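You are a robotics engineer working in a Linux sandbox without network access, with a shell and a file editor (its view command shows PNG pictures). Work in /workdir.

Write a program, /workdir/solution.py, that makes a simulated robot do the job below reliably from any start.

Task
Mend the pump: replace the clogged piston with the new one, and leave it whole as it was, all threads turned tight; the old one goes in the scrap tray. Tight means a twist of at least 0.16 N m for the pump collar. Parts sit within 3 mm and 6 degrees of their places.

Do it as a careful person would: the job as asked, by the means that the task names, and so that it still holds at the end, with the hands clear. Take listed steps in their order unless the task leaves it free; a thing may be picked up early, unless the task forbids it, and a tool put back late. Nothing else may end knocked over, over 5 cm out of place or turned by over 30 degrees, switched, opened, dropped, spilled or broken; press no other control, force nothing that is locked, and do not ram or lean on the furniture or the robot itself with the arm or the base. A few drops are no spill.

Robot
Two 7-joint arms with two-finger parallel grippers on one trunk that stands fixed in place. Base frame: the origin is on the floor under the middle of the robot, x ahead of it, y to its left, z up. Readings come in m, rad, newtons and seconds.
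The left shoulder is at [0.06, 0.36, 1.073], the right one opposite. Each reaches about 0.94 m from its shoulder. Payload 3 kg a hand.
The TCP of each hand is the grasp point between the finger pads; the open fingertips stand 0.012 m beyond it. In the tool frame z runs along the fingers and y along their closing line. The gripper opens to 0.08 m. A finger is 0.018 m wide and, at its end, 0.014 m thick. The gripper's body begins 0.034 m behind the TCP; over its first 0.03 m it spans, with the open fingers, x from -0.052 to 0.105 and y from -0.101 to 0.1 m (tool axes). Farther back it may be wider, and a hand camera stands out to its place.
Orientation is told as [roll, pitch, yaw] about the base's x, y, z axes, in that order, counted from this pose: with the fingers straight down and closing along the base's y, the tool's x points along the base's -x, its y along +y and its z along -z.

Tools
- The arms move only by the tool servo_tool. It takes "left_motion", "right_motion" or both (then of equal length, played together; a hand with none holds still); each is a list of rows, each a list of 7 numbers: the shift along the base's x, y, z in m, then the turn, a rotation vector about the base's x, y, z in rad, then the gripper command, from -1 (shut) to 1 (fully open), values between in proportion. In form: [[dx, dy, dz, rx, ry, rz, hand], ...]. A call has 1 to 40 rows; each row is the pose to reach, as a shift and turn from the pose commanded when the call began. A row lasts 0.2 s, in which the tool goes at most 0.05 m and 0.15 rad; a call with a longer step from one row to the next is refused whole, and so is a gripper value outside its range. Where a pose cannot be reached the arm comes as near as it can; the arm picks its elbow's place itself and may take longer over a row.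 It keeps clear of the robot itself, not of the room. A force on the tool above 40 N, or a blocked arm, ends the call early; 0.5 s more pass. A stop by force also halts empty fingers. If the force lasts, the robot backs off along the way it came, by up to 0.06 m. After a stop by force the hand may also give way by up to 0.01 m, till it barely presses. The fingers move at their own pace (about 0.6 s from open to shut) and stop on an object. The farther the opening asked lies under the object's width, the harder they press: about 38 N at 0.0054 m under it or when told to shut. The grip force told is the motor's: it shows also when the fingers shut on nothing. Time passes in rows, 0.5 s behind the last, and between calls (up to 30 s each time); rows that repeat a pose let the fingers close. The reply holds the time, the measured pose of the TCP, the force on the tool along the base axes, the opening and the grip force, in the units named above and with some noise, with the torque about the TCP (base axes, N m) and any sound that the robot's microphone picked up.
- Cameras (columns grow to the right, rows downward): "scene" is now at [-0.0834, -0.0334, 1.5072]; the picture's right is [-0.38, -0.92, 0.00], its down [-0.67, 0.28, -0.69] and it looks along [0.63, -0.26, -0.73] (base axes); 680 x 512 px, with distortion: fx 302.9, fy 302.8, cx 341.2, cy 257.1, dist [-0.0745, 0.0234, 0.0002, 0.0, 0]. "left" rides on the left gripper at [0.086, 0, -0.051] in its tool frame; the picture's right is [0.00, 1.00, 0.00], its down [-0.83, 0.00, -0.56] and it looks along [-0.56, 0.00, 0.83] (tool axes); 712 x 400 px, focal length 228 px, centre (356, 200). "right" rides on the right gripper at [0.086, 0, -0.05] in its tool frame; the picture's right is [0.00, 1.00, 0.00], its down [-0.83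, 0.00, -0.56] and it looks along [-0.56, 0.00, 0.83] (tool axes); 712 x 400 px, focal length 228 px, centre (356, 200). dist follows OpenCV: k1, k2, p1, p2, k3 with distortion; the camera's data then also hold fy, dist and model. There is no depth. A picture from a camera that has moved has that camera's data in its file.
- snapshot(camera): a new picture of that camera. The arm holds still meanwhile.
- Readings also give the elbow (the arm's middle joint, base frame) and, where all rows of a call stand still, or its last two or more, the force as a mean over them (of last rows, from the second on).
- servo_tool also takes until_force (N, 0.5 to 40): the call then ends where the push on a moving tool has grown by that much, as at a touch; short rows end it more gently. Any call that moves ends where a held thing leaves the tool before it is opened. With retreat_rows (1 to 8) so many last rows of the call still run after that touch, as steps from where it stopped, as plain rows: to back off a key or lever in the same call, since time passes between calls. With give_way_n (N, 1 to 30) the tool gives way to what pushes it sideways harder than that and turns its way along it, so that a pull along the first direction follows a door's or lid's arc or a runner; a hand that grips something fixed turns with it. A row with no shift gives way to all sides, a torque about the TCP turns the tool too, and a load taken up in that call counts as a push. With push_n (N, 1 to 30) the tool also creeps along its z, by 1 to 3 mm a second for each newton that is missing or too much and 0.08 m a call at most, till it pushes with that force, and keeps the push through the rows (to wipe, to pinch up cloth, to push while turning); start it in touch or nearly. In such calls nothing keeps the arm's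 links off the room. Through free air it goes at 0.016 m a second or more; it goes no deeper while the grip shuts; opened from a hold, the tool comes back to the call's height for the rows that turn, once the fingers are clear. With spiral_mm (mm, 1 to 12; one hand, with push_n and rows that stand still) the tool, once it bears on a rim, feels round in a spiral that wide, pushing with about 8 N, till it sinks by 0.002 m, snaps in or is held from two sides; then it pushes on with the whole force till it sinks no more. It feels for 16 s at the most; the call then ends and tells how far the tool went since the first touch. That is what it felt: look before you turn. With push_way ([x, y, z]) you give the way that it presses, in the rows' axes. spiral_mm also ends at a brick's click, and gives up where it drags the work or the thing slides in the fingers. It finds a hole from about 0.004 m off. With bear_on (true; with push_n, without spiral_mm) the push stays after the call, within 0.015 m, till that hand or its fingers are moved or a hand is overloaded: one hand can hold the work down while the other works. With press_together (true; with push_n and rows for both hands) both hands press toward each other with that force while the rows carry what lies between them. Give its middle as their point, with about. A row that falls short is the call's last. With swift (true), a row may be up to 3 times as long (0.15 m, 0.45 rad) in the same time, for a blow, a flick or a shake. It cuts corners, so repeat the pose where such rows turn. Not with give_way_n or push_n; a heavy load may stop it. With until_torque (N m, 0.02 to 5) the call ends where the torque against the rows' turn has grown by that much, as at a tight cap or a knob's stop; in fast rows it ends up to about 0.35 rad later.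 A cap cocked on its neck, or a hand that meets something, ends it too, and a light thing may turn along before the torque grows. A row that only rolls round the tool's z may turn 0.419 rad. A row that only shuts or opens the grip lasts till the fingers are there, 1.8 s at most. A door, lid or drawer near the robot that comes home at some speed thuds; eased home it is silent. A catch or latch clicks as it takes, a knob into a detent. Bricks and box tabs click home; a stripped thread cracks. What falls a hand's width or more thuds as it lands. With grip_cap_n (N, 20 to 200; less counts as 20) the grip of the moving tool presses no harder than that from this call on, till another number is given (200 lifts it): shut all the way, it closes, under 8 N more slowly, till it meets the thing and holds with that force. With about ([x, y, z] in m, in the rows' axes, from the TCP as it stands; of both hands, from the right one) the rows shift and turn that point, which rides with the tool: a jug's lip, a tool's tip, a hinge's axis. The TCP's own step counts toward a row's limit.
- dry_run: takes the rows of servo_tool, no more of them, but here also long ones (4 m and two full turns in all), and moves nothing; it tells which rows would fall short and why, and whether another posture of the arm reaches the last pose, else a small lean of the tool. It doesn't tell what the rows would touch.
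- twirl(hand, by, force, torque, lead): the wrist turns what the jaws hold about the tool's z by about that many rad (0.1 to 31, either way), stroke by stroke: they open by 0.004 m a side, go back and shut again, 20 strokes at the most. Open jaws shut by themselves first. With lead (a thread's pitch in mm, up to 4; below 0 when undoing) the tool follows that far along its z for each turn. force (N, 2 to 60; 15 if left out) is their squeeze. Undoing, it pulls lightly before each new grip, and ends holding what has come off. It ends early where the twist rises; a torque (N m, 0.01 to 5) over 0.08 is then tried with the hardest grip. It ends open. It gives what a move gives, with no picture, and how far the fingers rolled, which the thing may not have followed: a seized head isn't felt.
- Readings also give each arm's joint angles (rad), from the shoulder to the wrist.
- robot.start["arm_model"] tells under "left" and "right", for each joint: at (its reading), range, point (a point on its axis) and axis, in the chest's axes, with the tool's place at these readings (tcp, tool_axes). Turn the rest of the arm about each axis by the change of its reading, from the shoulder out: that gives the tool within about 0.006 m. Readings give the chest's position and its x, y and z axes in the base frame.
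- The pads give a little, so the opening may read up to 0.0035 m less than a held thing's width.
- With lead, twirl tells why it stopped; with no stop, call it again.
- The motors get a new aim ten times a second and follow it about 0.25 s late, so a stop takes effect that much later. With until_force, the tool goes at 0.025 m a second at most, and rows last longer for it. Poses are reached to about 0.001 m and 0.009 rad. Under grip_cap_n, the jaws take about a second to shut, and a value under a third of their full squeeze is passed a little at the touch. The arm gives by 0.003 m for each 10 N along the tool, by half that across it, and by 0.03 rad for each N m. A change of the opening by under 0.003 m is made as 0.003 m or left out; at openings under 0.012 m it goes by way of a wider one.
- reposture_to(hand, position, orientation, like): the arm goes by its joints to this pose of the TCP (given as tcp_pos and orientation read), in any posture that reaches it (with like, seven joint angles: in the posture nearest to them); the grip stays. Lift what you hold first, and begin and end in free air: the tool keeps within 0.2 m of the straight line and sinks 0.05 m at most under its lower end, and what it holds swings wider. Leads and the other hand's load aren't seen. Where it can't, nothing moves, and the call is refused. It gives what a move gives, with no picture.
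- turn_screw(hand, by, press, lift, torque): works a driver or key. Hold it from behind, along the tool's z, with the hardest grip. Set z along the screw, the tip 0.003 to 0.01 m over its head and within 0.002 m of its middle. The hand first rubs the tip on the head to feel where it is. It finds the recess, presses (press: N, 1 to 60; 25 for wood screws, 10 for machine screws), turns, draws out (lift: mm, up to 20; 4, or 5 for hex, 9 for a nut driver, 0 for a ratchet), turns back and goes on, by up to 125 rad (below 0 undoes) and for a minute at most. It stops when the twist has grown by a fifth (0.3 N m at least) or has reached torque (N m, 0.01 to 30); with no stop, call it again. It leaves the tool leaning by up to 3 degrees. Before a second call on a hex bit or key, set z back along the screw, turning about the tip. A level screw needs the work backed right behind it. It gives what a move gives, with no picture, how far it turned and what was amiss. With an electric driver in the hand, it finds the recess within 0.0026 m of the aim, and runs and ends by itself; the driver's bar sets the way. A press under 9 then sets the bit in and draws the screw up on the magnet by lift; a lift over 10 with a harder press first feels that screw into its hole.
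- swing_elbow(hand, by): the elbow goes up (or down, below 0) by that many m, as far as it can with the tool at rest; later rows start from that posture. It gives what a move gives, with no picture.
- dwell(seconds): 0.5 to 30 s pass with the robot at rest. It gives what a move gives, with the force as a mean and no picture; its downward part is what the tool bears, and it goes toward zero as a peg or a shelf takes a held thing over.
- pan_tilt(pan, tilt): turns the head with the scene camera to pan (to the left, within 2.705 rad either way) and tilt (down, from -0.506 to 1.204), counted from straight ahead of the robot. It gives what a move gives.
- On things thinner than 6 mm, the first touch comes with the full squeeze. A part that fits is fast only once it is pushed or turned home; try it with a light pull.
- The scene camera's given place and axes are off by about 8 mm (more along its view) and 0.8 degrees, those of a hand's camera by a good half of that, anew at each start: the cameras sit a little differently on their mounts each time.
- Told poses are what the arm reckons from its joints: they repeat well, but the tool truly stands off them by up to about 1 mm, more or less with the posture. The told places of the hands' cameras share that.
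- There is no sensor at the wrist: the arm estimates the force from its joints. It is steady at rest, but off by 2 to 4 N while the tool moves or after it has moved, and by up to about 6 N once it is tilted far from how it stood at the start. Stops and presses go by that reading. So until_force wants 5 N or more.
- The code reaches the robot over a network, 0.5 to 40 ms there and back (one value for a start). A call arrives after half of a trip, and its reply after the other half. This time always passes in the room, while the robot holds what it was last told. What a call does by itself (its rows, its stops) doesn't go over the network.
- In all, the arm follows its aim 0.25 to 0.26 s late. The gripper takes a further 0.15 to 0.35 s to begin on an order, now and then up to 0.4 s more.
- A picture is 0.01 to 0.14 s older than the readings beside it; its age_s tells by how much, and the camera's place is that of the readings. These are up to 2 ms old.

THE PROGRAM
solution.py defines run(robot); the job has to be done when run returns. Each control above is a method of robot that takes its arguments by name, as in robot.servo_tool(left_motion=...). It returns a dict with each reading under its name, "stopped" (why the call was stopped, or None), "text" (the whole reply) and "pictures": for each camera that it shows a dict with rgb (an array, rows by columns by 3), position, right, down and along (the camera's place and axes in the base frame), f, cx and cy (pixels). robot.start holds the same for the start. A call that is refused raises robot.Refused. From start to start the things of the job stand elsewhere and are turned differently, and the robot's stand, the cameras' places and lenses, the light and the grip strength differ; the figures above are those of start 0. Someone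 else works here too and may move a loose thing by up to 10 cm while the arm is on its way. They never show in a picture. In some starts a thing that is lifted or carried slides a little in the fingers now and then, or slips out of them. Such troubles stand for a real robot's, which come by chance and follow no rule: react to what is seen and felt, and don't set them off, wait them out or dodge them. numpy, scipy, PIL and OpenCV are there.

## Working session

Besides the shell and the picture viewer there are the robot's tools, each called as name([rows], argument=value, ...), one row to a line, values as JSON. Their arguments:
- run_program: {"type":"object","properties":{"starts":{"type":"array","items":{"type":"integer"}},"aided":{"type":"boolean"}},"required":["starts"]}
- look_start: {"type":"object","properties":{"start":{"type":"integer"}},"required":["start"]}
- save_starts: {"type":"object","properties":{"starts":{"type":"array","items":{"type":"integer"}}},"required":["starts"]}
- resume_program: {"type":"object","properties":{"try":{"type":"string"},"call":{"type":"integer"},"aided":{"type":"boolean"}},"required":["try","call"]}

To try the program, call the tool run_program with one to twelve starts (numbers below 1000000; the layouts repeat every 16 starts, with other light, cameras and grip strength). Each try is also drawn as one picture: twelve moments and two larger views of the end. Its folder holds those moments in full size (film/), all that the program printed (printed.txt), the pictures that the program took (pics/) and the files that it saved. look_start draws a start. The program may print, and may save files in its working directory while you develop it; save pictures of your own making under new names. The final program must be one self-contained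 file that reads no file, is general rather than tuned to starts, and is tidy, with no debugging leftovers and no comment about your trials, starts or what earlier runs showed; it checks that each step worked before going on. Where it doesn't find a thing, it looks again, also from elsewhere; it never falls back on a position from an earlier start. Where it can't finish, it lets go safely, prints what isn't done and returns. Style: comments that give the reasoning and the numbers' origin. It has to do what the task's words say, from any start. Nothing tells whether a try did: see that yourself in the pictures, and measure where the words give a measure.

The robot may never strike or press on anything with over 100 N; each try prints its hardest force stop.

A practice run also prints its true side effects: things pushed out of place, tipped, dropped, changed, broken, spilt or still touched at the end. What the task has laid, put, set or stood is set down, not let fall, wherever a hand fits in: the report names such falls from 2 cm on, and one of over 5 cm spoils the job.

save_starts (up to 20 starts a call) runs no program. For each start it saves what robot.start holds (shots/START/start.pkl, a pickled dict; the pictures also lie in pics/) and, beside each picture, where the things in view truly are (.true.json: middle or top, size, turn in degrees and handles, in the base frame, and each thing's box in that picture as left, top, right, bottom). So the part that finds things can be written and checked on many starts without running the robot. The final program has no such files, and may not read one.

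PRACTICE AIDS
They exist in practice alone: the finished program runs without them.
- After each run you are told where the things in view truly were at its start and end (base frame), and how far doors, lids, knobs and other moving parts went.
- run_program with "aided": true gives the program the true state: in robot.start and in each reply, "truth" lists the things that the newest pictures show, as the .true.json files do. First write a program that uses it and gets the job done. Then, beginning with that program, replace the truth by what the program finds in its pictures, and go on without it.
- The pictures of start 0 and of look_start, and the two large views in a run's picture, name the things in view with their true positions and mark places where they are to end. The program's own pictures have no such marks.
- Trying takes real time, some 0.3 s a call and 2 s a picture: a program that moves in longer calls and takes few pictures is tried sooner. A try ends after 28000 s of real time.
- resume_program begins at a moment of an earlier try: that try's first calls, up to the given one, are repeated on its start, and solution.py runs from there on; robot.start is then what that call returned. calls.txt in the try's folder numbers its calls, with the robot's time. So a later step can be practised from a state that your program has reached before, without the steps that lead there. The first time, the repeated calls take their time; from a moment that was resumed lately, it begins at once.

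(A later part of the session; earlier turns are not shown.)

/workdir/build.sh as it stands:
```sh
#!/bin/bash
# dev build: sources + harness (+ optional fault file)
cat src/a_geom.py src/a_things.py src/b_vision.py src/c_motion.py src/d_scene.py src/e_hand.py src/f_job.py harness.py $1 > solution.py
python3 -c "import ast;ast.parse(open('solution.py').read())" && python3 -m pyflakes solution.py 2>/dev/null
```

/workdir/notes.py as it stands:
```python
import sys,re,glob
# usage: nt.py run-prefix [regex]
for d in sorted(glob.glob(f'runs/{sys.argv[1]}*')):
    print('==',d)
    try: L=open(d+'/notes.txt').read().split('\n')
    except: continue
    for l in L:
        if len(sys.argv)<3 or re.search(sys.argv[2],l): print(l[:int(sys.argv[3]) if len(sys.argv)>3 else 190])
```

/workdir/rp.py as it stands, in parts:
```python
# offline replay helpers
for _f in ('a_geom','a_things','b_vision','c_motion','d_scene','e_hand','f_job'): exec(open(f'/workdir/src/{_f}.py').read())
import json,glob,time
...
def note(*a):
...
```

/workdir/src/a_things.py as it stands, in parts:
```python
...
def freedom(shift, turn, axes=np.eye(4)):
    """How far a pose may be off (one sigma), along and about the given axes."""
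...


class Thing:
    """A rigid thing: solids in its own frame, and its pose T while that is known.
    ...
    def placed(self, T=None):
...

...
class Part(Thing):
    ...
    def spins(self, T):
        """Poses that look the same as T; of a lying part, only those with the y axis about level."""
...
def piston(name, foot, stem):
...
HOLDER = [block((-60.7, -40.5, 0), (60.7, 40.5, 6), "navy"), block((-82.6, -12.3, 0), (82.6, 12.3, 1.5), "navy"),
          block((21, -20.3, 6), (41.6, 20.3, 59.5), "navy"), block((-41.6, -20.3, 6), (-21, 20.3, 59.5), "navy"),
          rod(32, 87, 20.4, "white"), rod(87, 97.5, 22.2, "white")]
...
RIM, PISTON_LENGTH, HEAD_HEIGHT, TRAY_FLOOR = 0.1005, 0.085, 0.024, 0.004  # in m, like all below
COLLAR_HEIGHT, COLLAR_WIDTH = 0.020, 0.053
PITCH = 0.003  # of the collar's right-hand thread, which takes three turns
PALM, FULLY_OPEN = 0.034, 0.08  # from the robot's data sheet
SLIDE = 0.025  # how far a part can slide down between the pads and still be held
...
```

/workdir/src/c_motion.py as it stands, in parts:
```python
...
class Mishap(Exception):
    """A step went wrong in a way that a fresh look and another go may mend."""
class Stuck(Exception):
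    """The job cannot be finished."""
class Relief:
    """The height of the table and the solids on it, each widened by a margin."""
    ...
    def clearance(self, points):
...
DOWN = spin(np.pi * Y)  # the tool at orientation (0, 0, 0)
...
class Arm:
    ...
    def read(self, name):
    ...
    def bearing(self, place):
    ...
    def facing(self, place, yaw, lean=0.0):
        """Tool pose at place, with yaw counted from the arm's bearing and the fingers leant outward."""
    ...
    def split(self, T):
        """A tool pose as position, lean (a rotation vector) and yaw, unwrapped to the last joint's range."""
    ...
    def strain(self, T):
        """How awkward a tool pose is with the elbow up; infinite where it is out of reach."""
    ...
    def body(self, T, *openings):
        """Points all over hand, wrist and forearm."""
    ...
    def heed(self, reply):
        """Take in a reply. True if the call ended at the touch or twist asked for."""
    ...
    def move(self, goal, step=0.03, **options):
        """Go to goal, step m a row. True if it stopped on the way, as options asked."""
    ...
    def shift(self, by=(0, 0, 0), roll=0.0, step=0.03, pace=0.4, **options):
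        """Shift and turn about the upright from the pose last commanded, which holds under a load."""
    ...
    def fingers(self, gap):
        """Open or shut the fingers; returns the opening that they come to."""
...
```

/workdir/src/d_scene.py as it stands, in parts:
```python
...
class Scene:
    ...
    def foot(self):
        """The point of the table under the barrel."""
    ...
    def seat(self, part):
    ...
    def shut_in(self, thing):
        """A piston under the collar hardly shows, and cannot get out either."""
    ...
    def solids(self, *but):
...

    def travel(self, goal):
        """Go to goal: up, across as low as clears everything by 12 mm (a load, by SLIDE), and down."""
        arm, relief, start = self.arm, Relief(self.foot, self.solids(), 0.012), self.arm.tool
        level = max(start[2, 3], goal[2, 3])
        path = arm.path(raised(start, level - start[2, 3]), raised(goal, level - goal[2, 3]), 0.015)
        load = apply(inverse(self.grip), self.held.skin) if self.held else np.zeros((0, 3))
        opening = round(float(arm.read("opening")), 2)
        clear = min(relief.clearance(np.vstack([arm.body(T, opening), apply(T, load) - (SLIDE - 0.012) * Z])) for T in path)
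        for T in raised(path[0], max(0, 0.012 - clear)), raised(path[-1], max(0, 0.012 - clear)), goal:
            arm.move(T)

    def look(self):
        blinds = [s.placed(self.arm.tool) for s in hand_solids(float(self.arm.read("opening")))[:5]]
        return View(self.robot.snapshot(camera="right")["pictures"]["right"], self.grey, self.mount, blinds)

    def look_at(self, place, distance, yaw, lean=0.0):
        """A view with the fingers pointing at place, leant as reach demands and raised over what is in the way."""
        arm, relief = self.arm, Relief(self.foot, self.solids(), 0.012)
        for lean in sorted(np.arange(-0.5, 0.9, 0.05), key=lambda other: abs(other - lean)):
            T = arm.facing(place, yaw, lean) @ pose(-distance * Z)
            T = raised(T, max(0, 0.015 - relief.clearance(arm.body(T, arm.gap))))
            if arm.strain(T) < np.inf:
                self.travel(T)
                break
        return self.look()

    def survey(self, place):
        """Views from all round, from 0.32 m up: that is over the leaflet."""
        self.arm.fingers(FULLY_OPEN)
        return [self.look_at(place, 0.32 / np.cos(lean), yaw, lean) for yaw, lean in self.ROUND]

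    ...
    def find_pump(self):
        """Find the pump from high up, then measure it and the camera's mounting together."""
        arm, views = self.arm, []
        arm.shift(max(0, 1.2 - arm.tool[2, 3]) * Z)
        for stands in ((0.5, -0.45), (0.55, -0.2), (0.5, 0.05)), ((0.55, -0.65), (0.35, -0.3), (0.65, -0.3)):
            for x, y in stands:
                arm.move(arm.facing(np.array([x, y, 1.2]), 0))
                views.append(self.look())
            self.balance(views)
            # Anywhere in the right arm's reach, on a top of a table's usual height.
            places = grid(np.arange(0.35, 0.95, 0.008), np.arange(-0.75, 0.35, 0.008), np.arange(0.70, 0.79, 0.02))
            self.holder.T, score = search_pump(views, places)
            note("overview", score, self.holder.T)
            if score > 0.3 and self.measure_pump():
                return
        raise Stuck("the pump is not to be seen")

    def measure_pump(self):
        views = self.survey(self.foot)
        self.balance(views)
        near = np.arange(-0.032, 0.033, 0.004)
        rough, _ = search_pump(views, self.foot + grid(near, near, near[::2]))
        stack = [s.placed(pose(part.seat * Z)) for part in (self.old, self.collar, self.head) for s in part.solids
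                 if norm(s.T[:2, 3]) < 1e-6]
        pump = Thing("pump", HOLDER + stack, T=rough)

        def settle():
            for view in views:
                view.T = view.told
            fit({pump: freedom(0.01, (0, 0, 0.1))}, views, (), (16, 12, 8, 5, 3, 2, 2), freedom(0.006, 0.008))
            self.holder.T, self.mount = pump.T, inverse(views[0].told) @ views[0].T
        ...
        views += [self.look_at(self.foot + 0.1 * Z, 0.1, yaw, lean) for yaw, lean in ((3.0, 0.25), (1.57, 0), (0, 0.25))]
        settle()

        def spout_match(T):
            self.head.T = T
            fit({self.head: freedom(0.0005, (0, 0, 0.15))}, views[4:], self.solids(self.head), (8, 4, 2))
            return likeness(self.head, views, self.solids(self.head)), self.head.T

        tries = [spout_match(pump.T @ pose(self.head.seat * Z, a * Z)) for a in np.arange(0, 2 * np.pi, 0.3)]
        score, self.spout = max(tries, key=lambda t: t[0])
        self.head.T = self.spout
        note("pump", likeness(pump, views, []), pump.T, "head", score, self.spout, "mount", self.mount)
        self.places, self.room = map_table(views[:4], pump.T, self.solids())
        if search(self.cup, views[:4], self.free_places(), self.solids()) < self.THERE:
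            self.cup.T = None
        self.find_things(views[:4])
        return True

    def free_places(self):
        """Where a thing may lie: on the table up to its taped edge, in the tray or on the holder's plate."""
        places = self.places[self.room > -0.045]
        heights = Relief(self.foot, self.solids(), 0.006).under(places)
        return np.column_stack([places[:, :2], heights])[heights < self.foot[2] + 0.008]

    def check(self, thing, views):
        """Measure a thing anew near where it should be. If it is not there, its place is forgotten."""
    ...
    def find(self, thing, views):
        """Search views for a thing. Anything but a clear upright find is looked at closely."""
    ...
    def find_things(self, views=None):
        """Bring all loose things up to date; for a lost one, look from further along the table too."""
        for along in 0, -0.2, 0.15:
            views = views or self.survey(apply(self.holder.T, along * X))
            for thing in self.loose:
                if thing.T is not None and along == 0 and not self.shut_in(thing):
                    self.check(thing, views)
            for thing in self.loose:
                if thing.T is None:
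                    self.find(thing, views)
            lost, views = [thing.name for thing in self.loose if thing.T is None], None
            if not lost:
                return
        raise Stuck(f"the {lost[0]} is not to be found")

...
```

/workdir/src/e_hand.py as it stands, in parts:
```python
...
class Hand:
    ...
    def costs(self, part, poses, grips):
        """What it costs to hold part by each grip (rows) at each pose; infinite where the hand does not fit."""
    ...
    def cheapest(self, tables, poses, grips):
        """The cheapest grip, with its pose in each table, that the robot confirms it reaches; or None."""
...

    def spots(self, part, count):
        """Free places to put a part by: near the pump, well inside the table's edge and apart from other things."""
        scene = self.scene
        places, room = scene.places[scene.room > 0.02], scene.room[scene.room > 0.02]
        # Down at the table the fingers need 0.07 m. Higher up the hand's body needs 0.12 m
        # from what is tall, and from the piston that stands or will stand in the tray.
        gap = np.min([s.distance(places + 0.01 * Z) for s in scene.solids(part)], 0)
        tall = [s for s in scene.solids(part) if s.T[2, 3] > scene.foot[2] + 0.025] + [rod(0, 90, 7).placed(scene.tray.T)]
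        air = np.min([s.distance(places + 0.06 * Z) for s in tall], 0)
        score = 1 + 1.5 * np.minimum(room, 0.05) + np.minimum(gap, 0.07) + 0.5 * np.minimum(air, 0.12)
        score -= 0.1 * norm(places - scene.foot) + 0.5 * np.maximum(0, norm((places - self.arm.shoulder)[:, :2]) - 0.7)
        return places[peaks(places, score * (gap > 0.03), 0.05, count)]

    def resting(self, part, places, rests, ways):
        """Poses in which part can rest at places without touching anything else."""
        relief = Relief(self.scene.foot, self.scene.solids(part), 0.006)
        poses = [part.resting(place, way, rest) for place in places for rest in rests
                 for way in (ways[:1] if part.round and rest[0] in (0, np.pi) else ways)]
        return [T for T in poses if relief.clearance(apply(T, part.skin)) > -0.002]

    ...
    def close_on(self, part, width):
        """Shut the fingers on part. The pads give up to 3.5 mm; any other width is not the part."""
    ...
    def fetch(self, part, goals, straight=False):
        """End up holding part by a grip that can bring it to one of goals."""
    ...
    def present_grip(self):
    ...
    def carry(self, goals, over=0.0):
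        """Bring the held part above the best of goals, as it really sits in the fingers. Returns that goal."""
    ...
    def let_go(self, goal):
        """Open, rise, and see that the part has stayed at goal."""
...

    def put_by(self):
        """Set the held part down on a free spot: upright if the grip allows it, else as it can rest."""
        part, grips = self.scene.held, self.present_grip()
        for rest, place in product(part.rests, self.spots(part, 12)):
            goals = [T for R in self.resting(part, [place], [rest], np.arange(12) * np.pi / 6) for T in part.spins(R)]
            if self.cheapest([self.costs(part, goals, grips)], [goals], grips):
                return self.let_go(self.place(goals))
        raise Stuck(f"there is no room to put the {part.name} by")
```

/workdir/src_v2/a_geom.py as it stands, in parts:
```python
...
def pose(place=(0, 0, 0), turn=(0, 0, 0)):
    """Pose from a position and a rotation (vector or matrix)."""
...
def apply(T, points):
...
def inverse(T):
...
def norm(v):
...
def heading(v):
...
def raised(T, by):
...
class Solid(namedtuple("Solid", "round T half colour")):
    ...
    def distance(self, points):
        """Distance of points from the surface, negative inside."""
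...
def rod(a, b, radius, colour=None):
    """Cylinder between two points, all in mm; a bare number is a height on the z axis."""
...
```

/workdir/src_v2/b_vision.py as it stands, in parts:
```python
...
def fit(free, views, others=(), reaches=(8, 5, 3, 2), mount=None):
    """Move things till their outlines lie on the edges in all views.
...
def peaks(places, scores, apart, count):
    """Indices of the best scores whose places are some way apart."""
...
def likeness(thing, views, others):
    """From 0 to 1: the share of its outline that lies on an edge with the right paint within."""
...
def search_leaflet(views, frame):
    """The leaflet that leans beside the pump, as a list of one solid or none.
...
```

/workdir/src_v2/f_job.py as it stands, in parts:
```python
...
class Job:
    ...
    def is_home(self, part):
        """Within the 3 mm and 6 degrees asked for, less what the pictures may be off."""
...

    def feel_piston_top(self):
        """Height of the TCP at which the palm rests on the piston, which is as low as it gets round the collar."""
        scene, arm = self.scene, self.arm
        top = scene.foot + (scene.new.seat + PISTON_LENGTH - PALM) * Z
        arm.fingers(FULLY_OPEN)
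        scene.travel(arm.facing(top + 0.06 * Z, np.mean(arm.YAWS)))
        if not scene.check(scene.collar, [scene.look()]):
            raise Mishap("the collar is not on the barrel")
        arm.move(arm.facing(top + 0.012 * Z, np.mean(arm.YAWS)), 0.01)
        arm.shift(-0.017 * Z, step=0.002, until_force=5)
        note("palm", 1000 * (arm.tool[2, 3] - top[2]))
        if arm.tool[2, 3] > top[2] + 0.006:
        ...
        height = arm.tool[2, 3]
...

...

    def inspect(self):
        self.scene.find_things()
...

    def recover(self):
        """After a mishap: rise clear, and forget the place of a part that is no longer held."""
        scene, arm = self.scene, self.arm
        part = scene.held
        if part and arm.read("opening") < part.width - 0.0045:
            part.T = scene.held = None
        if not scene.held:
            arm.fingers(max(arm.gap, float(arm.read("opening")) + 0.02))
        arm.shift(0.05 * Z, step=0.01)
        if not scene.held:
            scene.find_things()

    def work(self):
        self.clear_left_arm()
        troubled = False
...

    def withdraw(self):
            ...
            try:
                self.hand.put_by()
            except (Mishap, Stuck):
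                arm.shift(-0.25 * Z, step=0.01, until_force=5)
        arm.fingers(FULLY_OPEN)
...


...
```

View /workdir/v/a.png

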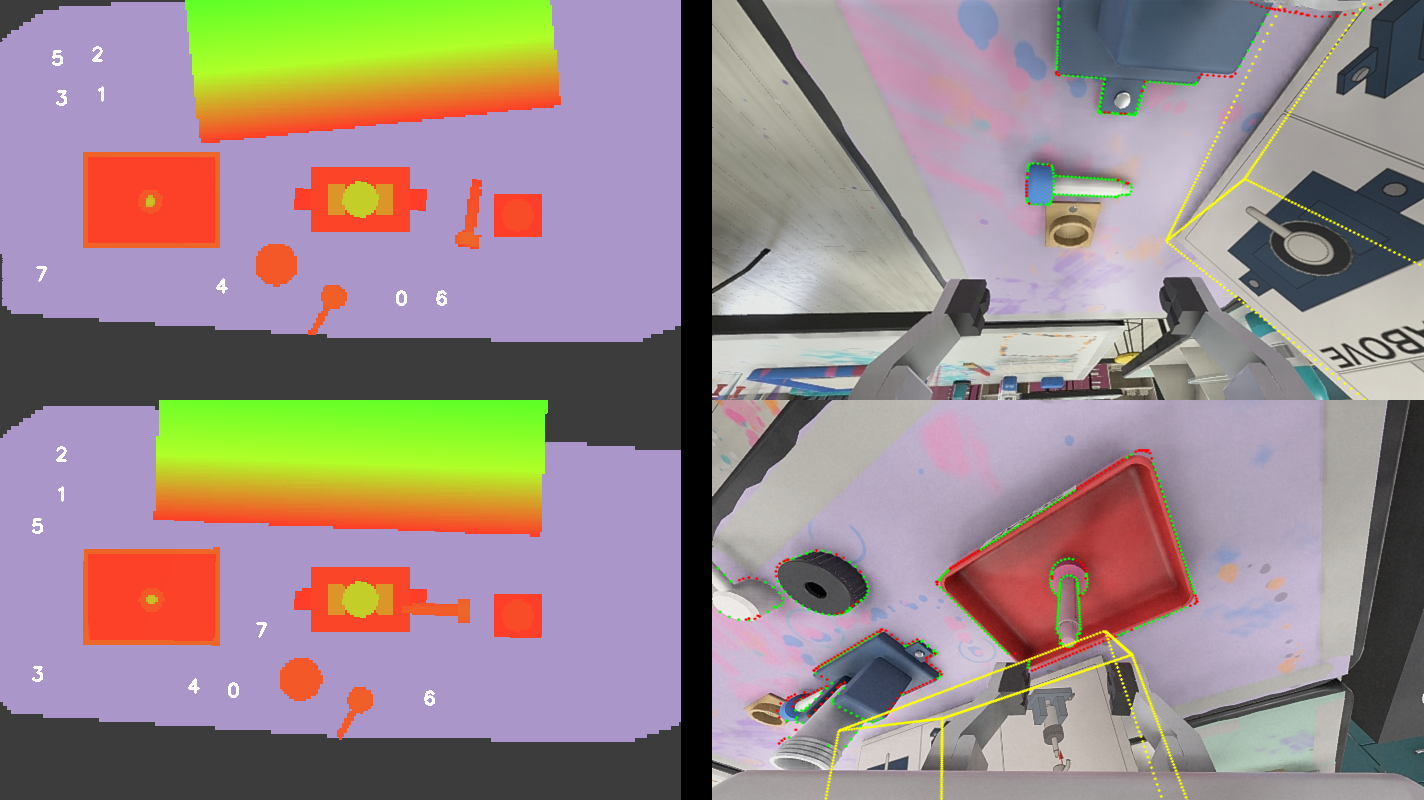

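```bash
cd /workdir && cat > ed.py <<'E'
def sub(p,a,b):
    p='/workdir/src/'+p+'.py';s=open(p).read(); assert s.count(a)==1,(p,a,s.count(a)); open(p,'w').write(s.replace(a,b))
def cut(p,a,b,new):
    "replace from the start of a up to the start of b (None: end)"
    p='/workdir/src/'+p+'.py';s=open(p).read(); i=s.index(a); j=len(s) if b is None else s.index(b,i); open(p,'w').write(s[:i]+new+s[j:])
E
python3 - <<'E'
from ed import *
cut('e_hand','    def spots(','    def resting(','''    def spots(self, part, count):
        """Free places to put a part by: near the pump, well inside the table's edge and apart from other things."""
        scene, others = self.scene, self.scene.solids(part)
        places, room = scene.places[scene.room > 0.02], scene.room[scene.room > 0.02]
        # Down at the table the fingers need 0.07 m. Higher up the hand's body needs 0.12 m
        # from what is tall, and from the piston that stands or will stand in the tray.
        gap = np.min([s.distance(places + 0.01 * Z) for s in others], 0)
        tall = [s for s in others if s.T[2, 3] > scene.foot[2] + 0.025] + [rod(0, 90, 7).placed(scene.tray.T)]
        air = np.min([s.distance(places + 0.06 * Z) for s in tall], 0)
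        score = 1 + 1.5 * np.minimum(room, 0.05) + np.minimum(gap, 0.07) + 0.5 * np.minimum(air, 0.12)
        score -= 0.12 * norm(places - scene.foot) + 0.5 * np.maximum(0, norm((places - self.arm.shoulder)[:, :2]) - 0.7)
        for leaflet in scene.leaflet:  # what stands behind it has not been seen
            score *= apply(inverse(leaflet.T), places)[:, 2] > leaflet.half[2] + 0.02
        return places[peaks(places, score * (gap > 0.03), 0.05, count)]

''')
cut('e_hand','    def put_by(',None,'''    def put_by(self, by_feel=False):
        """Set the held part down on a free spot: upright if the grip allows it, else as it can rest.

        by_feel is for a part that may sit anyhow in the fingers: it is let go wherever it touches.
        """
        scene, part, grips = self.scene, self.scene.held, self.present_grip()
        for rest, place in product(part.rests, self.spots(part, 12)):
            goals = [T for R in self.resting(part, [place], [rest], np.arange(12) * np.pi / 6) for T in part.spins(R)]
            if choice := self.cheapest([self.costs(part, goals, grips)], [goals], grips):
                if not by_feel:
                    return self.let_go(self.place(goals))
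                goal = choice[1][0]
                scene.travel(raised(goal @ scene.grip, 2 * SLIDE))
                self.arm.move(raised(goal @ scene.grip, -SLIDE), 0.003, until_force=5)
                return self.let_go(goal)
        raise Stuck(f"there is no room to put the {part.name} by")
''')
cut('d_scene','        stack = [s.placed','        def spout_match','''        stack = [s.placed(pose(part.seat * Z)) for part in (self.old, self.collar, self.head) for s in part.core]
        pump = Thing("pump", HOLDER + stack, T=rough)

        def settle(height):
            for view in views:
                view.T = view.told
            leeway = freedom((0.01, 0.01, height), (0, 0, 0.1))
            fit({pump: leeway}, views, (), (16, 12, 8, 5, 3, 2, 2), freedom(0.006, 0.008))
            self.holder.T, self.mount = pump.T, inverse(views[0].told) @ views[0].T
            for part in self.old, self.collar:
                part.T = self.seat(part)

        settle(0.01)
        note("pump", likeness(pump, views, []), pump.T)
        if likeness(pump, views, []) < self.THERE:
            return False
        self.leaflet = search_leaflet(views, pump.T)
        views += [self.look_at(self.foot + 0.1 * Z, 0.1, yaw, lean) for yaw, lean in ((3.0, 0.25), (1.57, 0), (0, 0.25))]
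        settle(0.01)

''')
cut('d_scene','        tries = [spout_match','        self.places, self.room','''        tries = [spout_match(pump.T @ pose(self.head.seat * Z, a * Z)) for a in np.arange(0, 2 * np.pi, 0.3)]
        _, self.head.T = max(tries, key=lambda t: t[0])
        # Pictures from above can hardly tell a higher table from a camera that sits lower on the hand.
        pump.T = raised(pump.T, self.feel_head())
        settle(0)
        score, self.spout = spout_match(pose(self.foot + self.head.seat * Z, self.head.T[:3, :3]))
        note("pump", likeness(pump, views, []), pump.T, "head", score, self.spout, "mount", self.mount)
        self.leaflet = search_leaflet(views[:4], pump.T)
''')
sub('d_scene','''    def free_places(self):''','''    def feel_head(self):
        """Lay the palm on the head, with the fingers beside the spout. Returns how much higher it is than thought."""
        arm = self.arm
        tool = min((self.head.T @ pose((HEAD_HEIGHT - PALM) * Z, a * Z) @ DOWN for a in (0, np.pi)), key=arm.strain)
        self.travel(raised(tool, 0.05))
        arm.move(raised(tool, 0.012), 0.01)
        touched = arm.move(raised(tool, -0.012), 0.002, until_force=5)
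        off = arm.tool[2, 3] - tool[2, 3]
        note("palm", 1000 * off)
        arm.shift(0.05 * Z)
        if not touched or abs(off) > 0.008:
            raise Mishap("the pump's head is not felt where it was seen")
        return off

    def free_places(self):''')
cut('f_job','    def feel_piston_top','    def inspect','''    def reach_round_collar(self):
        """Bring the open hand down over the pump. Returns the TCP's height at which the palm would touch the piston."""
        scene, arm = self.scene, self.arm
        lowest = arm.facing(scene.foot + (scene.new.seat + PISTON_LENGTH - PALM) * Z, np.mean(arm.YAWS))
        arm.fingers(FULLY_OPEN)
        scene.travel(raised(lowest, self.hand.HOVER))
        if not scene.check(scene.collar, [scene.look()]):
            raise Mishap("the collar is not on the barrel")
        if arm.move(raised(lowest, 0.002), 0.005, until_force=8):
            raise Mishap("the hand does not get down to the collar")
        return lowest[2, 3]

    def take_collar(self, height, yaw):
        """Grip the collar on the barrel afresh, with the wrist at yaw."""
        arm, place = self.arm, np.r_[self.scene.foot[:2], height]
        arm.fingers(COLLAR_WIDTH + 0.015)
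        arm.shift(roll=yaw + arm.bearing(place) - arm.split(arm.tool)[6])
        arm.move(arm.facing(place, yaw))
        self.hand.close_on(self.scene.collar, COLLAR_WIDTH)

    def unscrew_collar(self):
        scene, arm, collar = self.scene, self.arm, self.scene.collar
        self.tight = False
        height = self.reach_round_collar() + 0.0015
        for _ in range(7):  # four strokes are enough if the jaws do not slip
            self.take_collar(height, np.mean(arm.YAWS) - self.STROKE / 2)
            arm.shift(PITCH * self.STROKE / (2 * np.pi) * Z, self.STROKE)
            # A pull of 4 mm, which is 13 N if the thread still holds: a free collar follows it.
            before = arm.tool[2, 3]
            arm.shift(0.004 * Z, step=0.002)
            note("pull", 1000 * (arm.tool[2, 3] - before))
            if arm.tool[2, 3] - before > 0.0025:
                scene.held, scene.grip = collar, raised(DOWN, COLLAR_HEIGHT)
                if not arm.shift(0.01 * Z, step=0.003, until_force=12):
                    arm.shift(0.045 * Z, step=0.006)
                    return
                scene.held = None
            arm.shift((before - arm.tool[2, 3] - 0.002) * Z)
        raise Mishap("the collar does not come off")

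    def scrap_old_piston(self):
        scene, hand, old = self.scene, self.hand, self.scene.old

        def goals():
            floor = apply(scene.tray.T, TRAY_FLOOR * Z)
            ways = heading(scene.tray.T[:, 0]) + np.arange(8) * np.pi / 4
            return [T for R in hand.resting(old, [floor], old.rests, ways) for T in old.spins(R)]

        hand.fetch(old, goals())
        # It waits over the rim while the tray is checked, which someone may have moved.
        for _ in range(3):
            before = scene.tray.T
            hand.carry(goals(), 0.024)
            if not scene.check(scene.tray, [scene.look()]):
                scene.find(scene.tray, scene.survey(scene.foot))
                if scene.tray.T is None:
                    scene.tray.T = before
                    break
            if norm((scene.tray.T - before)[:2, 3]) < 0.01:
                return hand.let_go(hand.place(goals()))
        raise Mishap("the tray is not where it was")

    def insert_new_piston(self):
        scene, hand, new = self.scene, self.hand, self.scene.new
        goals = new.spins(scene.seat(new))
        hand.fetch(new, goals)
        hand.let_go(hand.place(goals, RIM - new.seat))

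    def piston_tip(self):
        """Height of the new piston's tip, and how far it leans off the barrel's axis."""
        tip = apply(self.scene.new.T, PISTON_LENGTH * Z)
        return tip[2], (tip - self.scene.foot) * (1, 1, 0)

    def put_on_collar(self):
        scene, hand, collar = self.scene, self.hand, self.scene.collar
        self.tight = False
        loose, (tip, lean) = raised(scene.seat(collar), 3 * PITCH), self.piston_tip()
        hand.fetch(collar, collar.spins(loose), straight=True)
        hand.let_go(hand.place(collar.spins(loose), tip - loose[2, 3], lean))

    def tighten_collar(self):
        scene, arm, collar = self.scene, self.arm, self.scene.collar
        palm, lead = self.reach_round_collar(), PITCH * self.STROKE / (2 * np.pi)
        first = np.mean(arm.YAWS) + self.STROKE / 2
        # Quick strokes till 2 mm short of the seat, as they cannot stop at once; the rest gently.
        to_go = min(collar.T[2, 3] - scene.seat(collar)[2, 3], 3 * PITCH)
        for _ in range(int((to_go - 0.002) / lead)):
            self.take_collar(palm + lead + 0.0015, first)
            if arm.shift(-(lead + 0.0007) * Z, -self.STROKE, until_torque=0.4):
                break
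        for _ in range(5):
            self.take_collar(palm + PITCH + 0.001, first)
            stopped = arm.heed(self.robot.twirl(hand="right", by=6, force=30, lead=1000 * PITCH, torque=self.TWIST))
            arm.gap = FULLY_OPEN
            # The proof: with the deepest, hardest grip a further turn is stopped by the twist.
            if stopped:
                self.take_collar(palm + 0.001, np.mean(arm.YAWS))
                self.tight = arm.shift(roll=-0.3, pace=0.02, until_torque=self.TWIST)
                note("proof", self.tight, arm.read("wrist_torque"))
                if self.tight:
                    break
        collar.T = scene.seat(collar)
        arm.fingers(FULLY_OPEN)
        arm.shift(self.hand.HOVER * Z, step=0.01)
        if not (scene.check(collar, [scene.look()]) and self.is_home(collar) and self.tight):
            collar.T = scene.seat(collar)
            self.unscrew_collar()  # it has gone on crooked: off with it, and on again
        else:
            scene.new.T = scene.seat(scene.new)  # the collar's hole holds it upright

    def press_on_head(self):
        scene, hand, arm, head = self.scene, self.hand, self.arm, self.scene.head
        self.snapped = self.inspected = False
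        hand.fetch(head, [scene.spout], straight=True)
        # With the tip in its socket it stops 2 mm short of home, and snaps in from about 15 N on.
        hand.place([raised(scene.spout, 0.002)], self.piston_tip()[0] - scene.spout[2, 3])
        for force in 22, 30:
            arm.shift(-0.014 * Z, step=0.002, until_force=force)
            self.snapped = "snap" in arm.reading["text"]
            note("pressed", self.snapped, 1000 * (arm.tool - scene.spout @ scene.grip)[:3, 3], arm.read("contact_force"))
            if self.snapped:
                break
            arm.shift(0.008 * Z)
        hand.let_go(scene.spout)

''')
cut('f_job','    def recover','    def work','''    def recover(self):
        """After a mishap: rise clear, put down what is still held, and look where everything is."""
        scene, arm = self.scene, self.arm
        if not scene.held:
            arm.fingers(max(arm.gap, float(arm.read("opening")) + self.hand.GAP))
        arm.shift(np.clip(1.1 - arm.tool[2, 3], 0, self.hand.HOVER) * Z, step=0.01)
        if scene.held and arm.read("opening") < 0.004:  # the fingers have shut on nothing
            scene.held.T = scene.held = None
        if scene.held:
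            self.hand.put_by(by_feel=True)
        if scene.places is not None:
            scene.find_things()

''')
sub('f_job','''                self.hand.put_by()
            except (Mishap, Stuck):
                arm.shift(-0.25 * Z, step=0.01, until_force=5)''','''                self.hand.put_by(by_feel=True)
            except (Mishap, Stuck):
                if self.scene.held:
                    arm.shift(-0.25 * Z, step=0.01, until_force=5)''')
E
grep -n "survey" src/*.py; python3 notes.py 017_start5 'pressed|lowered|proof|check new|> ' 150 | head -20
```

```text
src/d_scene.py:75:    def survey(self, place):
src/d_scene.py:103:        views = self.survey(self.foot)
src/d_scene.py:205:            views = views or self.survey(apply(self.holder.T, along * X))
src/f_job.py:117:                scene.find(scene.tray, scene.survey(scene.foot))
== runs/017_start5
  44.5 p9  pump 0.86 <699.2 -60.8 741.9 lean 0.0 to 0 x -0.1> head 0.95 <699.3 -60.7 873.8 lean 0.0 to 0 x -89.7> mount <-1.7 1.8 5.4 lean 0.4 to -11 
  44.5 p9  check collar 0.85 <699.2 -60.7 824.7 lean 0.5 to -98 x -0.1> moved [ 0.07  0.09 -0.67]
  44.5 p9  check head 0.94 <699.2 -60.7 873.4 lean 0.5 to -85 x -89.8> moved [-0.06  0.08 -0.4 ]
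  54.1 p10 check head 0.94 <699.5 -60.9 874.0 lean 0.4 to 56 x -89.9> moved [ 0.27 -0.26  0.65]
  58.7 p10 > heard: pop
  68.4 p11 lowered [-0.42 -0.06 -0.13] [ 2.  -0.5 -0.2]
  71.1 p12 check head 0.89 <543.8 -180.9 741.6 lean 0.1 to 70 x -120.0> moved [ 0.28 -0.24 -0.3 ]
  76.9 p13 check collar 0.84 <699.5 -60.8 824.5 lean 0.7 to 49 x -0.1> moved [ 0.24 -0.12 -0.17]
 144.8 p14 lowered [ 1.25  0.64 -0.72] [0.8 1.6 1.2]
 147.7 p15 check collar 0.79 <573.8 -81.2 740.6 lean 0.1 to -6 x 0.0> moved [-1.54 -1.29 -1.26]
 156.1 p16 check clogged piston 0.90 <699.3 -60.9 799.8 lean 0.5 to 174 x 44.9> moved [ 0.12 -0.16 -0.11]
 167.1 p18 check scrap tray 0.80 <439.2 -59.2 742.1 lean 0.5 to 153 x 0.1> moved [1.17 1.9  0.06]
 170.6 p18 lowered [0.69 0.37 0.4 ] [1.4 0.6 1.8]
 173.4 p19 check clogged piston 0.74 <437.7 -61.5 746.0 lean 0.2 to -62 x 59.9> moved [-0.95 -0.72  0.  ]
 177.7 p20 check new piston 0.87 <672.0 -159.4 741.6 lean 0.1 to -65 x 59.9> moved [ 0.39  1.07 -0.3 ]
 193.1 p21 lowered [ 0.27 -0.34  0.59] [ 0.1  2.1 -0.1]
 195.9 p22 check new piston 0.72 <699.5 -61.3 800.4 lean 1.0 to -135 x 45.2> moved [ 0.05 -0.15 -0.03]
 200.9 p23 check collar 0.82 <574.3 -81.1 740.5 lean 0.1 to -11 x 0.0> moved [ 0.49  0.18 -0.1 ]
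 219.7 p24 lowered [ 0.13 -0.27  0.72] [ 2.1  1.1 -1.2]
```

```bash
cd /workdir && python3 - <<'E'
from ed import *
cut('d_scene','    def travel(','    def look(self)','''    def lack(self, poses):
        """How much higher the tool must be at poses to clear everything by 12 mm, and its load by SLIDE."""
        relief, opening = Relief(self.foot, self.solids(), 0.012), round(float(self.arm.read("opening")), 2)
        clear = min(relief.clearance(self.arm.body(T, opening)) for T in poses) - 0.012
        if self.held:
            clear = min(clear, *(relief.clearance(apply(T @ inverse(self.grip), self.held.skin)) - SLIDE for T in poses))
        return max(0, -clear)

    def travel(self, goal):
        """Go to goal: up, across no higher than need be, and down."""
        start = self.arm.tool
        level = max(start[2, 3], goal[2, 3])
        path = self.arm.path(raised(start, level - start[2, 3]), raised(goal, level - goal[2, 3]), 0.015)
        lack = self.lack(path)
        for T in raised(path[0], lack), raised(path[-1], lack), goal:
            self.arm.move(T)

''')
cut('d_scene','        arm, relief = self.arm, Relief(self.foot, self.solids(), 0.012)\n        for lean','                self.travel(T)','''        for lean in sorted(np.arange(-0.5, 0.9, 0.05), key=lambda other: abs(other - lean)):
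            T = self.arm.facing(place, yaw, lean) @ pose(-distance * Z)
            T = raised(T, self.lack([T]))
            if self.arm.strain(T) < np.inf:
''')
sub('d_scene','''        self.arm.fingers(FULLY_OPEN)
        return [self.look_at''','''        if not self.held:
            self.arm.fingers(FULLY_OPEN)
        return [self.look_at''')
sub('d_scene','''                if thing.T is not None and along == 0 and not self.shut_in(thing):''','''                if along == 0 and thing.T is not None and thing is not self.held and not self.shut_in(thing):''')
sub('d_scene','''            for x, y in stands:
                arm.move(arm.facing(np.array([x, y, 1.2]), 0))''','''            for x, y in stands:
                arm.move(arm.facing(np.array([x, y, 1.2]), 0))''')
sub('d_scene','((0.5, -0.45), (0.55, -0.2), (0.5, 0.05)), ((0.55, -0.65), (0.35, -0.3), (0.65, -0.3))','((0.5, -0.45), (0.55, -0.2), (0.48, 0.02)), ((0.55, -0.65), (0.35, -0.3), (0.62, -0.3))')
cut('f_job','        # It waits over the rim','    def insert_new_piston','''        # It waits over the rim while the tray is checked, which someone may have moved.
        hand.carry(goals(), 0.024)
        if not scene.check(scene.tray, [scene.look()]):
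            scene.find_things()
        hand.let_go(hand.place(goals()))

''')
sub('e_hand','''        tall = [s for s in others if s.T[2, 3] > scene.foot[2] + 0.025] + [rod(0, 90, 7).placed(scene.tray.T)]
''','''        tall = [s for s in others if s.T[2, 3] > scene.foot[2] + 0.025]
        tall += [] if scene.tray.T is None else [rod(0, 90, 7).placed(scene.tray.T)]
''')
E
./build.sh; python3 notes.py 017_ 'stretched|out of reach' 170 | head -12; sed -n 1,12p runs/017_start5/calls.txt | cut -c1-200
```

```text
== runs/017_start1
  12.9 p2  > right hand out of reach, approached as far as the arm can: row 9 (row 9: the arm is stretched; short by 0.027 m and 0.122 rad)
 132.0 p13 > right hand out of reach, approached as far as the arm can: row 9 (row 9: the arm is stretched; short by 0.028 m and 0.0 rad)
== runs/017_start12
  13.2 p2  > right hand out of reach, approached as far as the arm can: row 9 (row 9: the arm is stretched; short by 0.01 m and 0.035 rad)
== runs/017_start13
  12.9 p2  > right hand out of reach, approached as far as the arm can: row 9 (row 9: the arm is stretched; short by 0.01 m and 0.052 rad)
== runs/017_start3
== runs/017_start5
== runs/017_start8
1 2.0 s servo_tool
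2 5.3 s servo_tool
3 6.5 s servo_tool
4 8.6 s servo_tool
5 8.6 s snapshot
6 11.2 s servo_tool
7 11.2 s snapshot
8 13.8 s servo_tool
9 13.8 s snapshot
10 17.1 s servo_tool
11 18.8 s servo_tool
12 18.9 s snapshot
```

run_program(starts=[17,19,20,22,23,25,27,29,30,31], aided=true)

```text
start 17: the program ran to its end; ended at 406 s after 287 calls; force stops 0; side effects: none; picture: runs/019_start17/film.png
truly, at the start (base frame, m): new piston middle [0.671, -0.096, 0.782], turned 163.0 degrees; pump collar middle [0.75, -0.01, 0.834], turned 0.0 degrees; pump head middle [0.75, -0.03, 0.884], turned 0.0 degrees; clogged piston middle [0.75, -0.01, 0.84], turned 0.0 degrees; scrap top [0.49, -0.01, 0.744], turned 0.0 degrees; leaflet middle [0.729, 0.175, 0.873], turned 3.0 degrees; scrap tray middle [0.49, -0.01, 0.755], turned 0.0 degrees; leaflet middle [0.705, 0.401, 0.873], turned -180.0 degrees; splash guard middle [0.41, 0.543, 0.793], turned -180.0 degrees; splash guard middle [0.41, 0.578, 0.793], turned -180.0 degrees
truly, at the end (base frame, m): new piston middle [0.75, -0.009, 0.84], turned 170.0 degrees; pump collar middle [0.564, -0.157, 0.75], turned -154.0 degrees; pump head middle [0.761, -0.152, 0.752], turned 29.0 degrees; clogged piston middle [0.49, -0.006, 0.786], turned 16.0 degrees; scrap top [0.49, -0.01, 0.744], turned 0.0 degrees; scrap tray middle [0.49, -0.01, 0.755], turned 0.0 degrees; splash guard middle [0.41, 0.543, 0.793], turned -180.0 degrees; splash guard middle [0.41, 0.578, 0.793], turned -180.0 degrees; splash guard middle [0.41, 0.612, 0.793], turned -180.0 degrees; splash guard middle [0.41, 0.647, 0.793], turned -180.0 degrees
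  but: the collar does not go down into its place
  but: the collar is no longer where it was
Not finished, because the hand finds no way to take the collar as it lies. Still to do: put the collar on, and all after it.

start 19: the program ran to its end; ended at 500 s after 359 calls; force stops 0; side effects: none; picture: runs/019_start19/film.png
truly, at the start (base frame, m): new piston middle [0.855, -0.22, 0.782], turned -111.0 degrees; pump collar middle [0.7, -0.11, 0.834], turned 0.0 degrees; pump head middle [0.7, -0.13, 0.884], turned 0.0 degrees; clogged piston middle [0.7, -0.11, 0.84], turned 0.0 degrees; scrap top [0.44, -0.11, 0.744], turned 0.0 degrees; leaflet middle [0.706, 0.085, 0.873], turned -1.0 degrees; leaflet middle [0.655, 0.301, 0.873], turned -180.0 degrees; scrap tray middle [0.44, -0.11, 0.755], turned 0.0 degrees
truly, at the end (base frame, m): new piston middle [0.7, -0.109, 0.841], turned 115.0 degrees; pump collar middle [0.7, -0.11, 0.834], turned -150.0 degrees; pump head middle [0.7, -0.13, 0.884], turned 0.0 degrees; clogged piston middle [0.439, -0.111, 0.786], turned -8.0 degrees; scrap top [0.44, -0.11, 0.744], turned 0.0 degrees; leaflet middle [0.706, 0.085, 0.873], turned -1.0 degrees; splash guard middle [0.36, 0.512, 0.793], turned -180.0 degrees; splash guard middle [0.36, 0.478, 0.793], turned -180.0 degrees; splash guard middle [0.36, 0.547, 0.793], turned -180.0 degrees; splash guard middle [0.36, 0.443, 0.793], turned -180.0 degrees; scrap tray middle [0.44, -0.11, 0.755], turned 0.0 degrees
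  but: the collar does not go down into its place
The pump is mended and the clogged piston is in the scrap tray.

start 20: the program ran to its end; ended at 430 s after 284 calls; force stops 0; side effects: none; picture: runs/019_start20/film.png
truly, at the start (base frame, m): new piston middle [0.827, 0.01, 0.782], turned -38.0 degrees; pump collar middle [0.7, -0.01, 0.834], turned 0.0 degrees; pump head middle [0.7, -0.03, 0.884], turned 0.0 degrees; clogged piston middle [0.7, -0.01, 0.84], turned 0.0 degrees; scrap top [0.44, -0.01, 0.744], turned 0.0 degrees; leaflet middle [0.679, 0.175, 0.873], turned 0.0 degrees; leaflet middle [0.655, 0.401, 0.873], turned -180.0 degrees; scrap tray middle [0.44, -0.01, 0.755], turned 0.0 degrees
truly, at the end (base frame, m): new piston middle [0.7, -0.011, 0.841], turned -140.0 degrees; pump collar middle [0.7, -0.01, 0.834], turned 163.0 degrees; pump head middle [0.7, -0.03, 0.884], turned 0.0 degrees; clogged piston middle [0.44, -0.008, 0.786], turned 15.0 degrees; scrap top [0.44, -0.01, 0.744], turned 0.0 degrees; leaflet middle [0.679, 0.175, 0.873], turned 0.0 degrees; splash guard middle [0.36, 0.543, 0.793], turned -180.0 degrees; splash guard middle [0.36, 0.578, 0.793], turned -180.0 degrees; scrap tray middle [0.44, -0.01, 0.755], turned 0.0 degrees; splash guard middle [0.36, 0.612, 0.793], turned -180.0 degrees; splash guard middle [0.36, 0.647, 0.793], turned -180.0 degrees
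  but: the collar is no longer where it was
The pump is mended and the clogged piston is in the scrap tray.

start 22: the program ran to its end; ended at 544 s after 381 calls; force stops 0; side effects: none; picture: runs/019_start22/film.png
truly, at the start (base frame, m): new piston middle [0.917, -0.451, 0.782], turned -111.0 degrees; pump collar middle [0.771, -0.219, 0.834], turned -45.0 degrees; pump head middle [0.757, -0.233, 0.884], turned -45.0 degrees; clogged piston middle [0.771, -0.219, 0.84], turned -45.0 degrees; scrap top [0.587, -0.035, 0.744], turned -45.0 degrees; scrap tray middle [0.587, -0.035, 0.755], turned -45.0 degrees
truly, at the end (base frame, m): new piston middle [0.771, -0.219, 0.841], turned -171.0 degrees; pump collar middle [0.771, -0.219, 0.834], turned 163.0 degrees; pump head middle [0.757, -0.233, 0.884], turned -45.0 degrees; clogged piston middle [0.589, -0.034, 0.786], turned -30.0 degrees; scrap top [0.587, -0.035, 0.744], turned -45.0 degrees; leaflet middle [0.898, -0.08, 0.873], turned -46.0 degrees; scrap tray middle [0.587, -0.035, 0.755], turned -45.0 degrees
  but: the new piston has not stayed where it was put
  but: the collar does not go down into its place
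The pump is mended and the clogged piston is in the scrap tray.

start 23: the program ran to its end; ended at 391 s after 253 calls; force stops 0; side effects: none; picture: runs/019_start23/film.png
truly, at the start (base frame, m): new piston middle [0.771, -0.29, 0.782], turned 175.0 degrees; pump collar middle [0.7, -0.21, 0.834], turned 0.0 degrees; pump head middle [0.7, -0.23, 0.884], turned 0.0 degrees; clogged piston middle [0.7, -0.21, 0.84], turned 0.0 degrees; scrap top [0.44, -0.21, 0.744], turned 0.0 degrees; leaflet middle [0.6, -0.017, 0.873], turned 1.0 degrees; scrap tray middle [0.44, -0.21, 0.755], turned 0.0 degrees; leaflet middle [0.655, 0.201, 0.873], turned -180.0 degrees; splash guard middle [0.36, 0.343, 0.793], turned -180.0 degrees; splash guard middle [0.36, 0.378, 0.793], turned -180.0 degrees; splash guard middle [0.36, 0.412, 0.793], turned -180.0 degrees
truly, at the end (base frame, m): new piston middle [0.7, -0.211, 0.841], turned -156.0 degrees; pump collar middle [0.7, -0.21, 0.834], turned -151.0 degrees; pump head middle [0.7, -0.23, 0.884], turned 0.0 degrees; clogged piston middle [0.439, -0.211, 0.786], turned 15.0 degrees; scrap top [0.44, -0.21, 0.744], turned 0.0 degrees; leaflet middle [0.6, -0.017, 0.873], turned 1.0 degrees; splash guard middle [0.36, 0.447, 0.793], turned -180.0 degrees; scrap tray middle [0.44, -0.21, 0.755], turned 0.0 degrees; splash guard middle [0.36, 0.412, 0.793], turned -180.0 degrees; splash guard middle [0.36, 0.378, 0.793], turned -180.0 degrees; splash guard middle [0.36, 0.343, 0.793], turned -180.0 degrees
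The pump is mended and the clogged piston is in the scrap tray.

start 25: the program ran to its end; ended at 208 s after 139 calls; force stops 0; side effects: none; picture: runs/019_start25/film.png
truly, at the start (base frame, m): new piston middle [0.859, 0.037, 0.782], turned -146.0 degrees; pump collar middle [0.7, -0.01, 0.834], turned 0.0 degrees; pump head middle [0.7, -0.03, 0.884], turned 0.0 degrees; clogged piston middle [0.7, -0.01, 0.84], turned 0.0 degrees; scrap top [0.44, -0.01, 0.744], turned 0.0 degrees; leaflet middle [0.684, 0.18, 0.873], turned 1.0 degrees; leaflet middle [0.655, 0.401, 0.873], turned 180.0 degrees; scrap tray middle [0.44, -0.01, 0.755], turned 0.0 degrees
truly, at the end (base frame, m): new piston middle [0.859, 0.037, 0.782], turned -146.0 degrees; pump collar middle [0.691, -0.134, 0.75], turned -149.0 degrees; pump head middle [0.568, -0.135, 0.752], turned -61.0 degrees; clogged piston middle [0.439, -0.01, 0.786], turned 15.0 degrees; scrap top [0.44, -0.01, 0.744], turned 0.0 degrees; scrap tray middle [0.44, -0.01, 0.755], turned 0.0 degrees; splash guard middle [0.36, 0.542, 0.793], turned 180.0 degrees; splash guard middle [0.36, 0.577, 0.793], turned 180.0 degrees; splash guard middle [0.36, 0.612, 0.793], turned 180.0 degrees; leaflet middle [0.684, 0.18, 0.873], turned 1.0 degrees; splash guard middle [0.36, 0.647, 0.793], turned 180.0 degrees
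Not finished, because the hand finds no way to take the new piston as it lies. Still to do: put the new piston in, and all after it.

start 27: the program ran to its end; ended at 402 s after 261 calls; force stops 0; side effects: none; picture: runs/019_start27/film.png
truly, at the start (base frame, m): new piston middle [0.824, -0.253, 0.782], turned -31.0 degrees; pump collar middle [0.7, -0.16, 0.834], turned 0.0 degrees; pump head middle [0.7, -0.18, 0.884], turned 0.0 degrees; clogged piston middle [0.7, -0.16, 0.84], turned 0.0 degrees; scrap top [0.44, -0.16, 0.744], turned 0.0 degrees; scrap tray middle [0.44, -0.16, 0.755], turned 0.0 degrees; leaflet middle [0.655, 0.251, 0.873], turned 180.0 degrees; leaflet middle [0.744, 0.024, 0.873], turned -3.0 degrees
truly, at the end (base frame, m): pump collar middle [0.7, -0.16, 0.834], turned -153.0 degrees; pump head middle [0.7, -0.18, 0.884], turned 0.0 degrees; clogged piston middle [0.439, -0.161, 0.786], turned 15.0 degrees; scrap top [0.44, -0.16, 0.744], turned 0.0 degrees; leaflet middle [0.744, 0.024, 0.873], turned -3.0 degrees; splash guard middle [0.36, 0.497, 0.793], turned 180.0 degrees; splash guard middle [0.36, 0.462, 0.793], turned 180.0 degrees; scrap tray middle [0.44, -0.16, 0.755], turned 0.0 degrees; splash guard middle [0.36, 0.427, 0.793], turned 180.0 degrees; splash guard middle [0.36, 0.392, 0.793], turned 180.0 degrees
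The pump is mended and the clogged piston is in the scrap tray.

start 29: the program ran to its end; ended at 434 s after 297 calls; force stops 0; side effects: none; picture: runs/019_start29/film.png
truly, at the start (base frame, m): new piston middle [0.795, -0.023, 0.756], turned -100.0 degrees; pump collar middle [0.7, -0.01, 0.834], turned 0.0 degrees; pump head middle [0.7, -0.03, 0.884], turned 0.0 degrees; clogged piston middle [0.7, -0.01, 0.84], turned 0.0 degrees; scrap top [0.44, -0.01, 0.744], turned 0.0 degrees; leaflet middle [0.669, 0.182, 0.873], turned -1.0 degrees; leaflet middle [0.655, 0.401, 0.873], turned -180.0 degrees; scrap tray middle [0.44, -0.01, 0.755], turned 0.0 degrees; splash guard middle [0.36, 0.543, 0.793], turned -180.0 degrees; splash guard middle [0.36, 0.578, 0.793], turned -180.0 degrees
truly, at the end (base frame, m): new piston middle [0.7, -0.01, 0.841], turned 39.0 degrees; pump collar middle [0.7, -0.01, 0.834], turned -149.0 degrees; pump head middle [0.7, -0.03, 0.884], turned 0.0 degrees; clogged piston middle [0.44, -0.009, 0.786], turned 18.0 degrees; scrap top [0.44, -0.01, 0.744], turned 0.0 degrees; leaflet middle [0.669, 0.182, 0.873], turned -1.0 degrees; splash guard middle [0.36, 0.543, 0.793], turned -180.0 degrees; splash guard middle [0.36, 0.578, 0.793], turned -180.0 degrees; scrap tray middle [0.44, -0.01, 0.755], turned 0.0 degrees; splash guard middle [0.36, 0.612, 0.793], turned -180.0 degrees; splash guard middle [0.36, 0.647, 0.793], turned -180.0 degrees
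The pump is mended and the clogged piston is in the scrap tray.

start 30: the program ran to its end; ended at 377 s after 253 calls; force stops 0; side effects: none; picture: runs/019_start30/film.png
truly, at the start (base frame, m): new piston middle [0.71, -0.215, 0.782], turned 64.0 degrees; pump collar middle [0.7, -0.11, 0.834], turned 0.0 degrees; pump head middle [0.7, -0.13, 0.884], turned 0.0 degrees; clogged piston middle [0.7, -0.11, 0.84], turned 0.0 degrees; scrap top [0.44, -0.11, 0.744], turned 0.0 degrees; scrap tray middle [0.44, -0.11, 0.755], turned 0.0 degrees; leaflet middle [0.751, 0.085, 0.873], turned -1.0 degrees; leaflet middle [0.655, 0.301, 0.873], turned -180.0 degrees
truly, at the end (base frame, m): new piston middle [0.7, -0.11, 0.84], turned 66.0 degrees; pump collar middle [0.7, -0.11, 0.834], turned -142.0 degrees; pump head middle [0.7, -0.13, 0.884], turned 0.0 degrees; clogged piston middle [0.44, -0.111, 0.786], turned 0.0 degrees; scrap top [0.44, -0.11, 0.744], turned 0.0 degrees; leaflet middle [0.751, 0.085, 0.873], turned -1.0 degrees; splash guard middle [0.36, 0.512, 0.793], turned -180.0 degrees; splash guard middle [0.36, 0.478, 0.793], turned -180.0 degrees; splash guard middle [0.36, 0.547, 0.793], turned -180.0 degrees; splash guard middle [0.36, 0.443, 0.793], turned -180.0 degrees; scrap tray middle [0.44, -0.11, 0.755], turned 0.0 degrees
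The pump is mended and the clogged piston is in the scrap tray.

start 31: the program ran to its end; ended at 535 s after 372 calls; force stops 0; side effects: none; picture: runs/019_start31/film.png
truly, at the start (base frame, m): new piston middle [0.841, -0.011, 0.782], turned -38.0 degrees; pump collar middle [0.7, -0.06, 0.834], turned 0.0 degrees; pump head middle [0.7, -0.08, 0.884], turned 0.0 degrees; clogged piston middle [0.7, -0.06, 0.84], turned 0.0 degrees; scrap top [0.44, -0.06, 0.744], turned 0.0 degrees; leaflet middle [0.719, 0.127, 0.873], turned 0.0 degrees; leaflet middle [0.655, 0.351, 0.873], turned -180.0 degrees; scrap tray middle [0.44, -0.06, 0.755], turned 0.0 degrees
truly, at the end (base frame, m): new piston middle [0.7, -0.059, 0.841], turned -140.0 degrees; pump collar middle [0.7, -0.06, 0.834], turned -142.0 degrees; pump head middle [0.7, -0.08, 0.884], turned 0.0 degrees; clogged piston middle [0.44, -0.06, 0.786], turned 15.0 degrees; scrap top [0.44, -0.06, 0.744], turned 0.0 degrees; leaflet middle [0.719, 0.127, 0.873], turned 0.0 degrees; splash guard middle [0.36, 0.493, 0.793], turned -180.0 degrees; splash guard middle [0.36, 0.528, 0.793], turned -180.0 degrees; splash guard middle [0.36, 0.562, 0.793], turned -180.0 degrees; scrap tray middle [0.44, -0.06, 0.755], turned 0.0 degrees; splash guard middle [0.36, 0.597, 0.793], turned -180.0 degrees
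  but: the new piston has not stayed where it was put
  but: the collar is no longer where it was
The pump is mended and the clogged piston is in the scrap tray.
```

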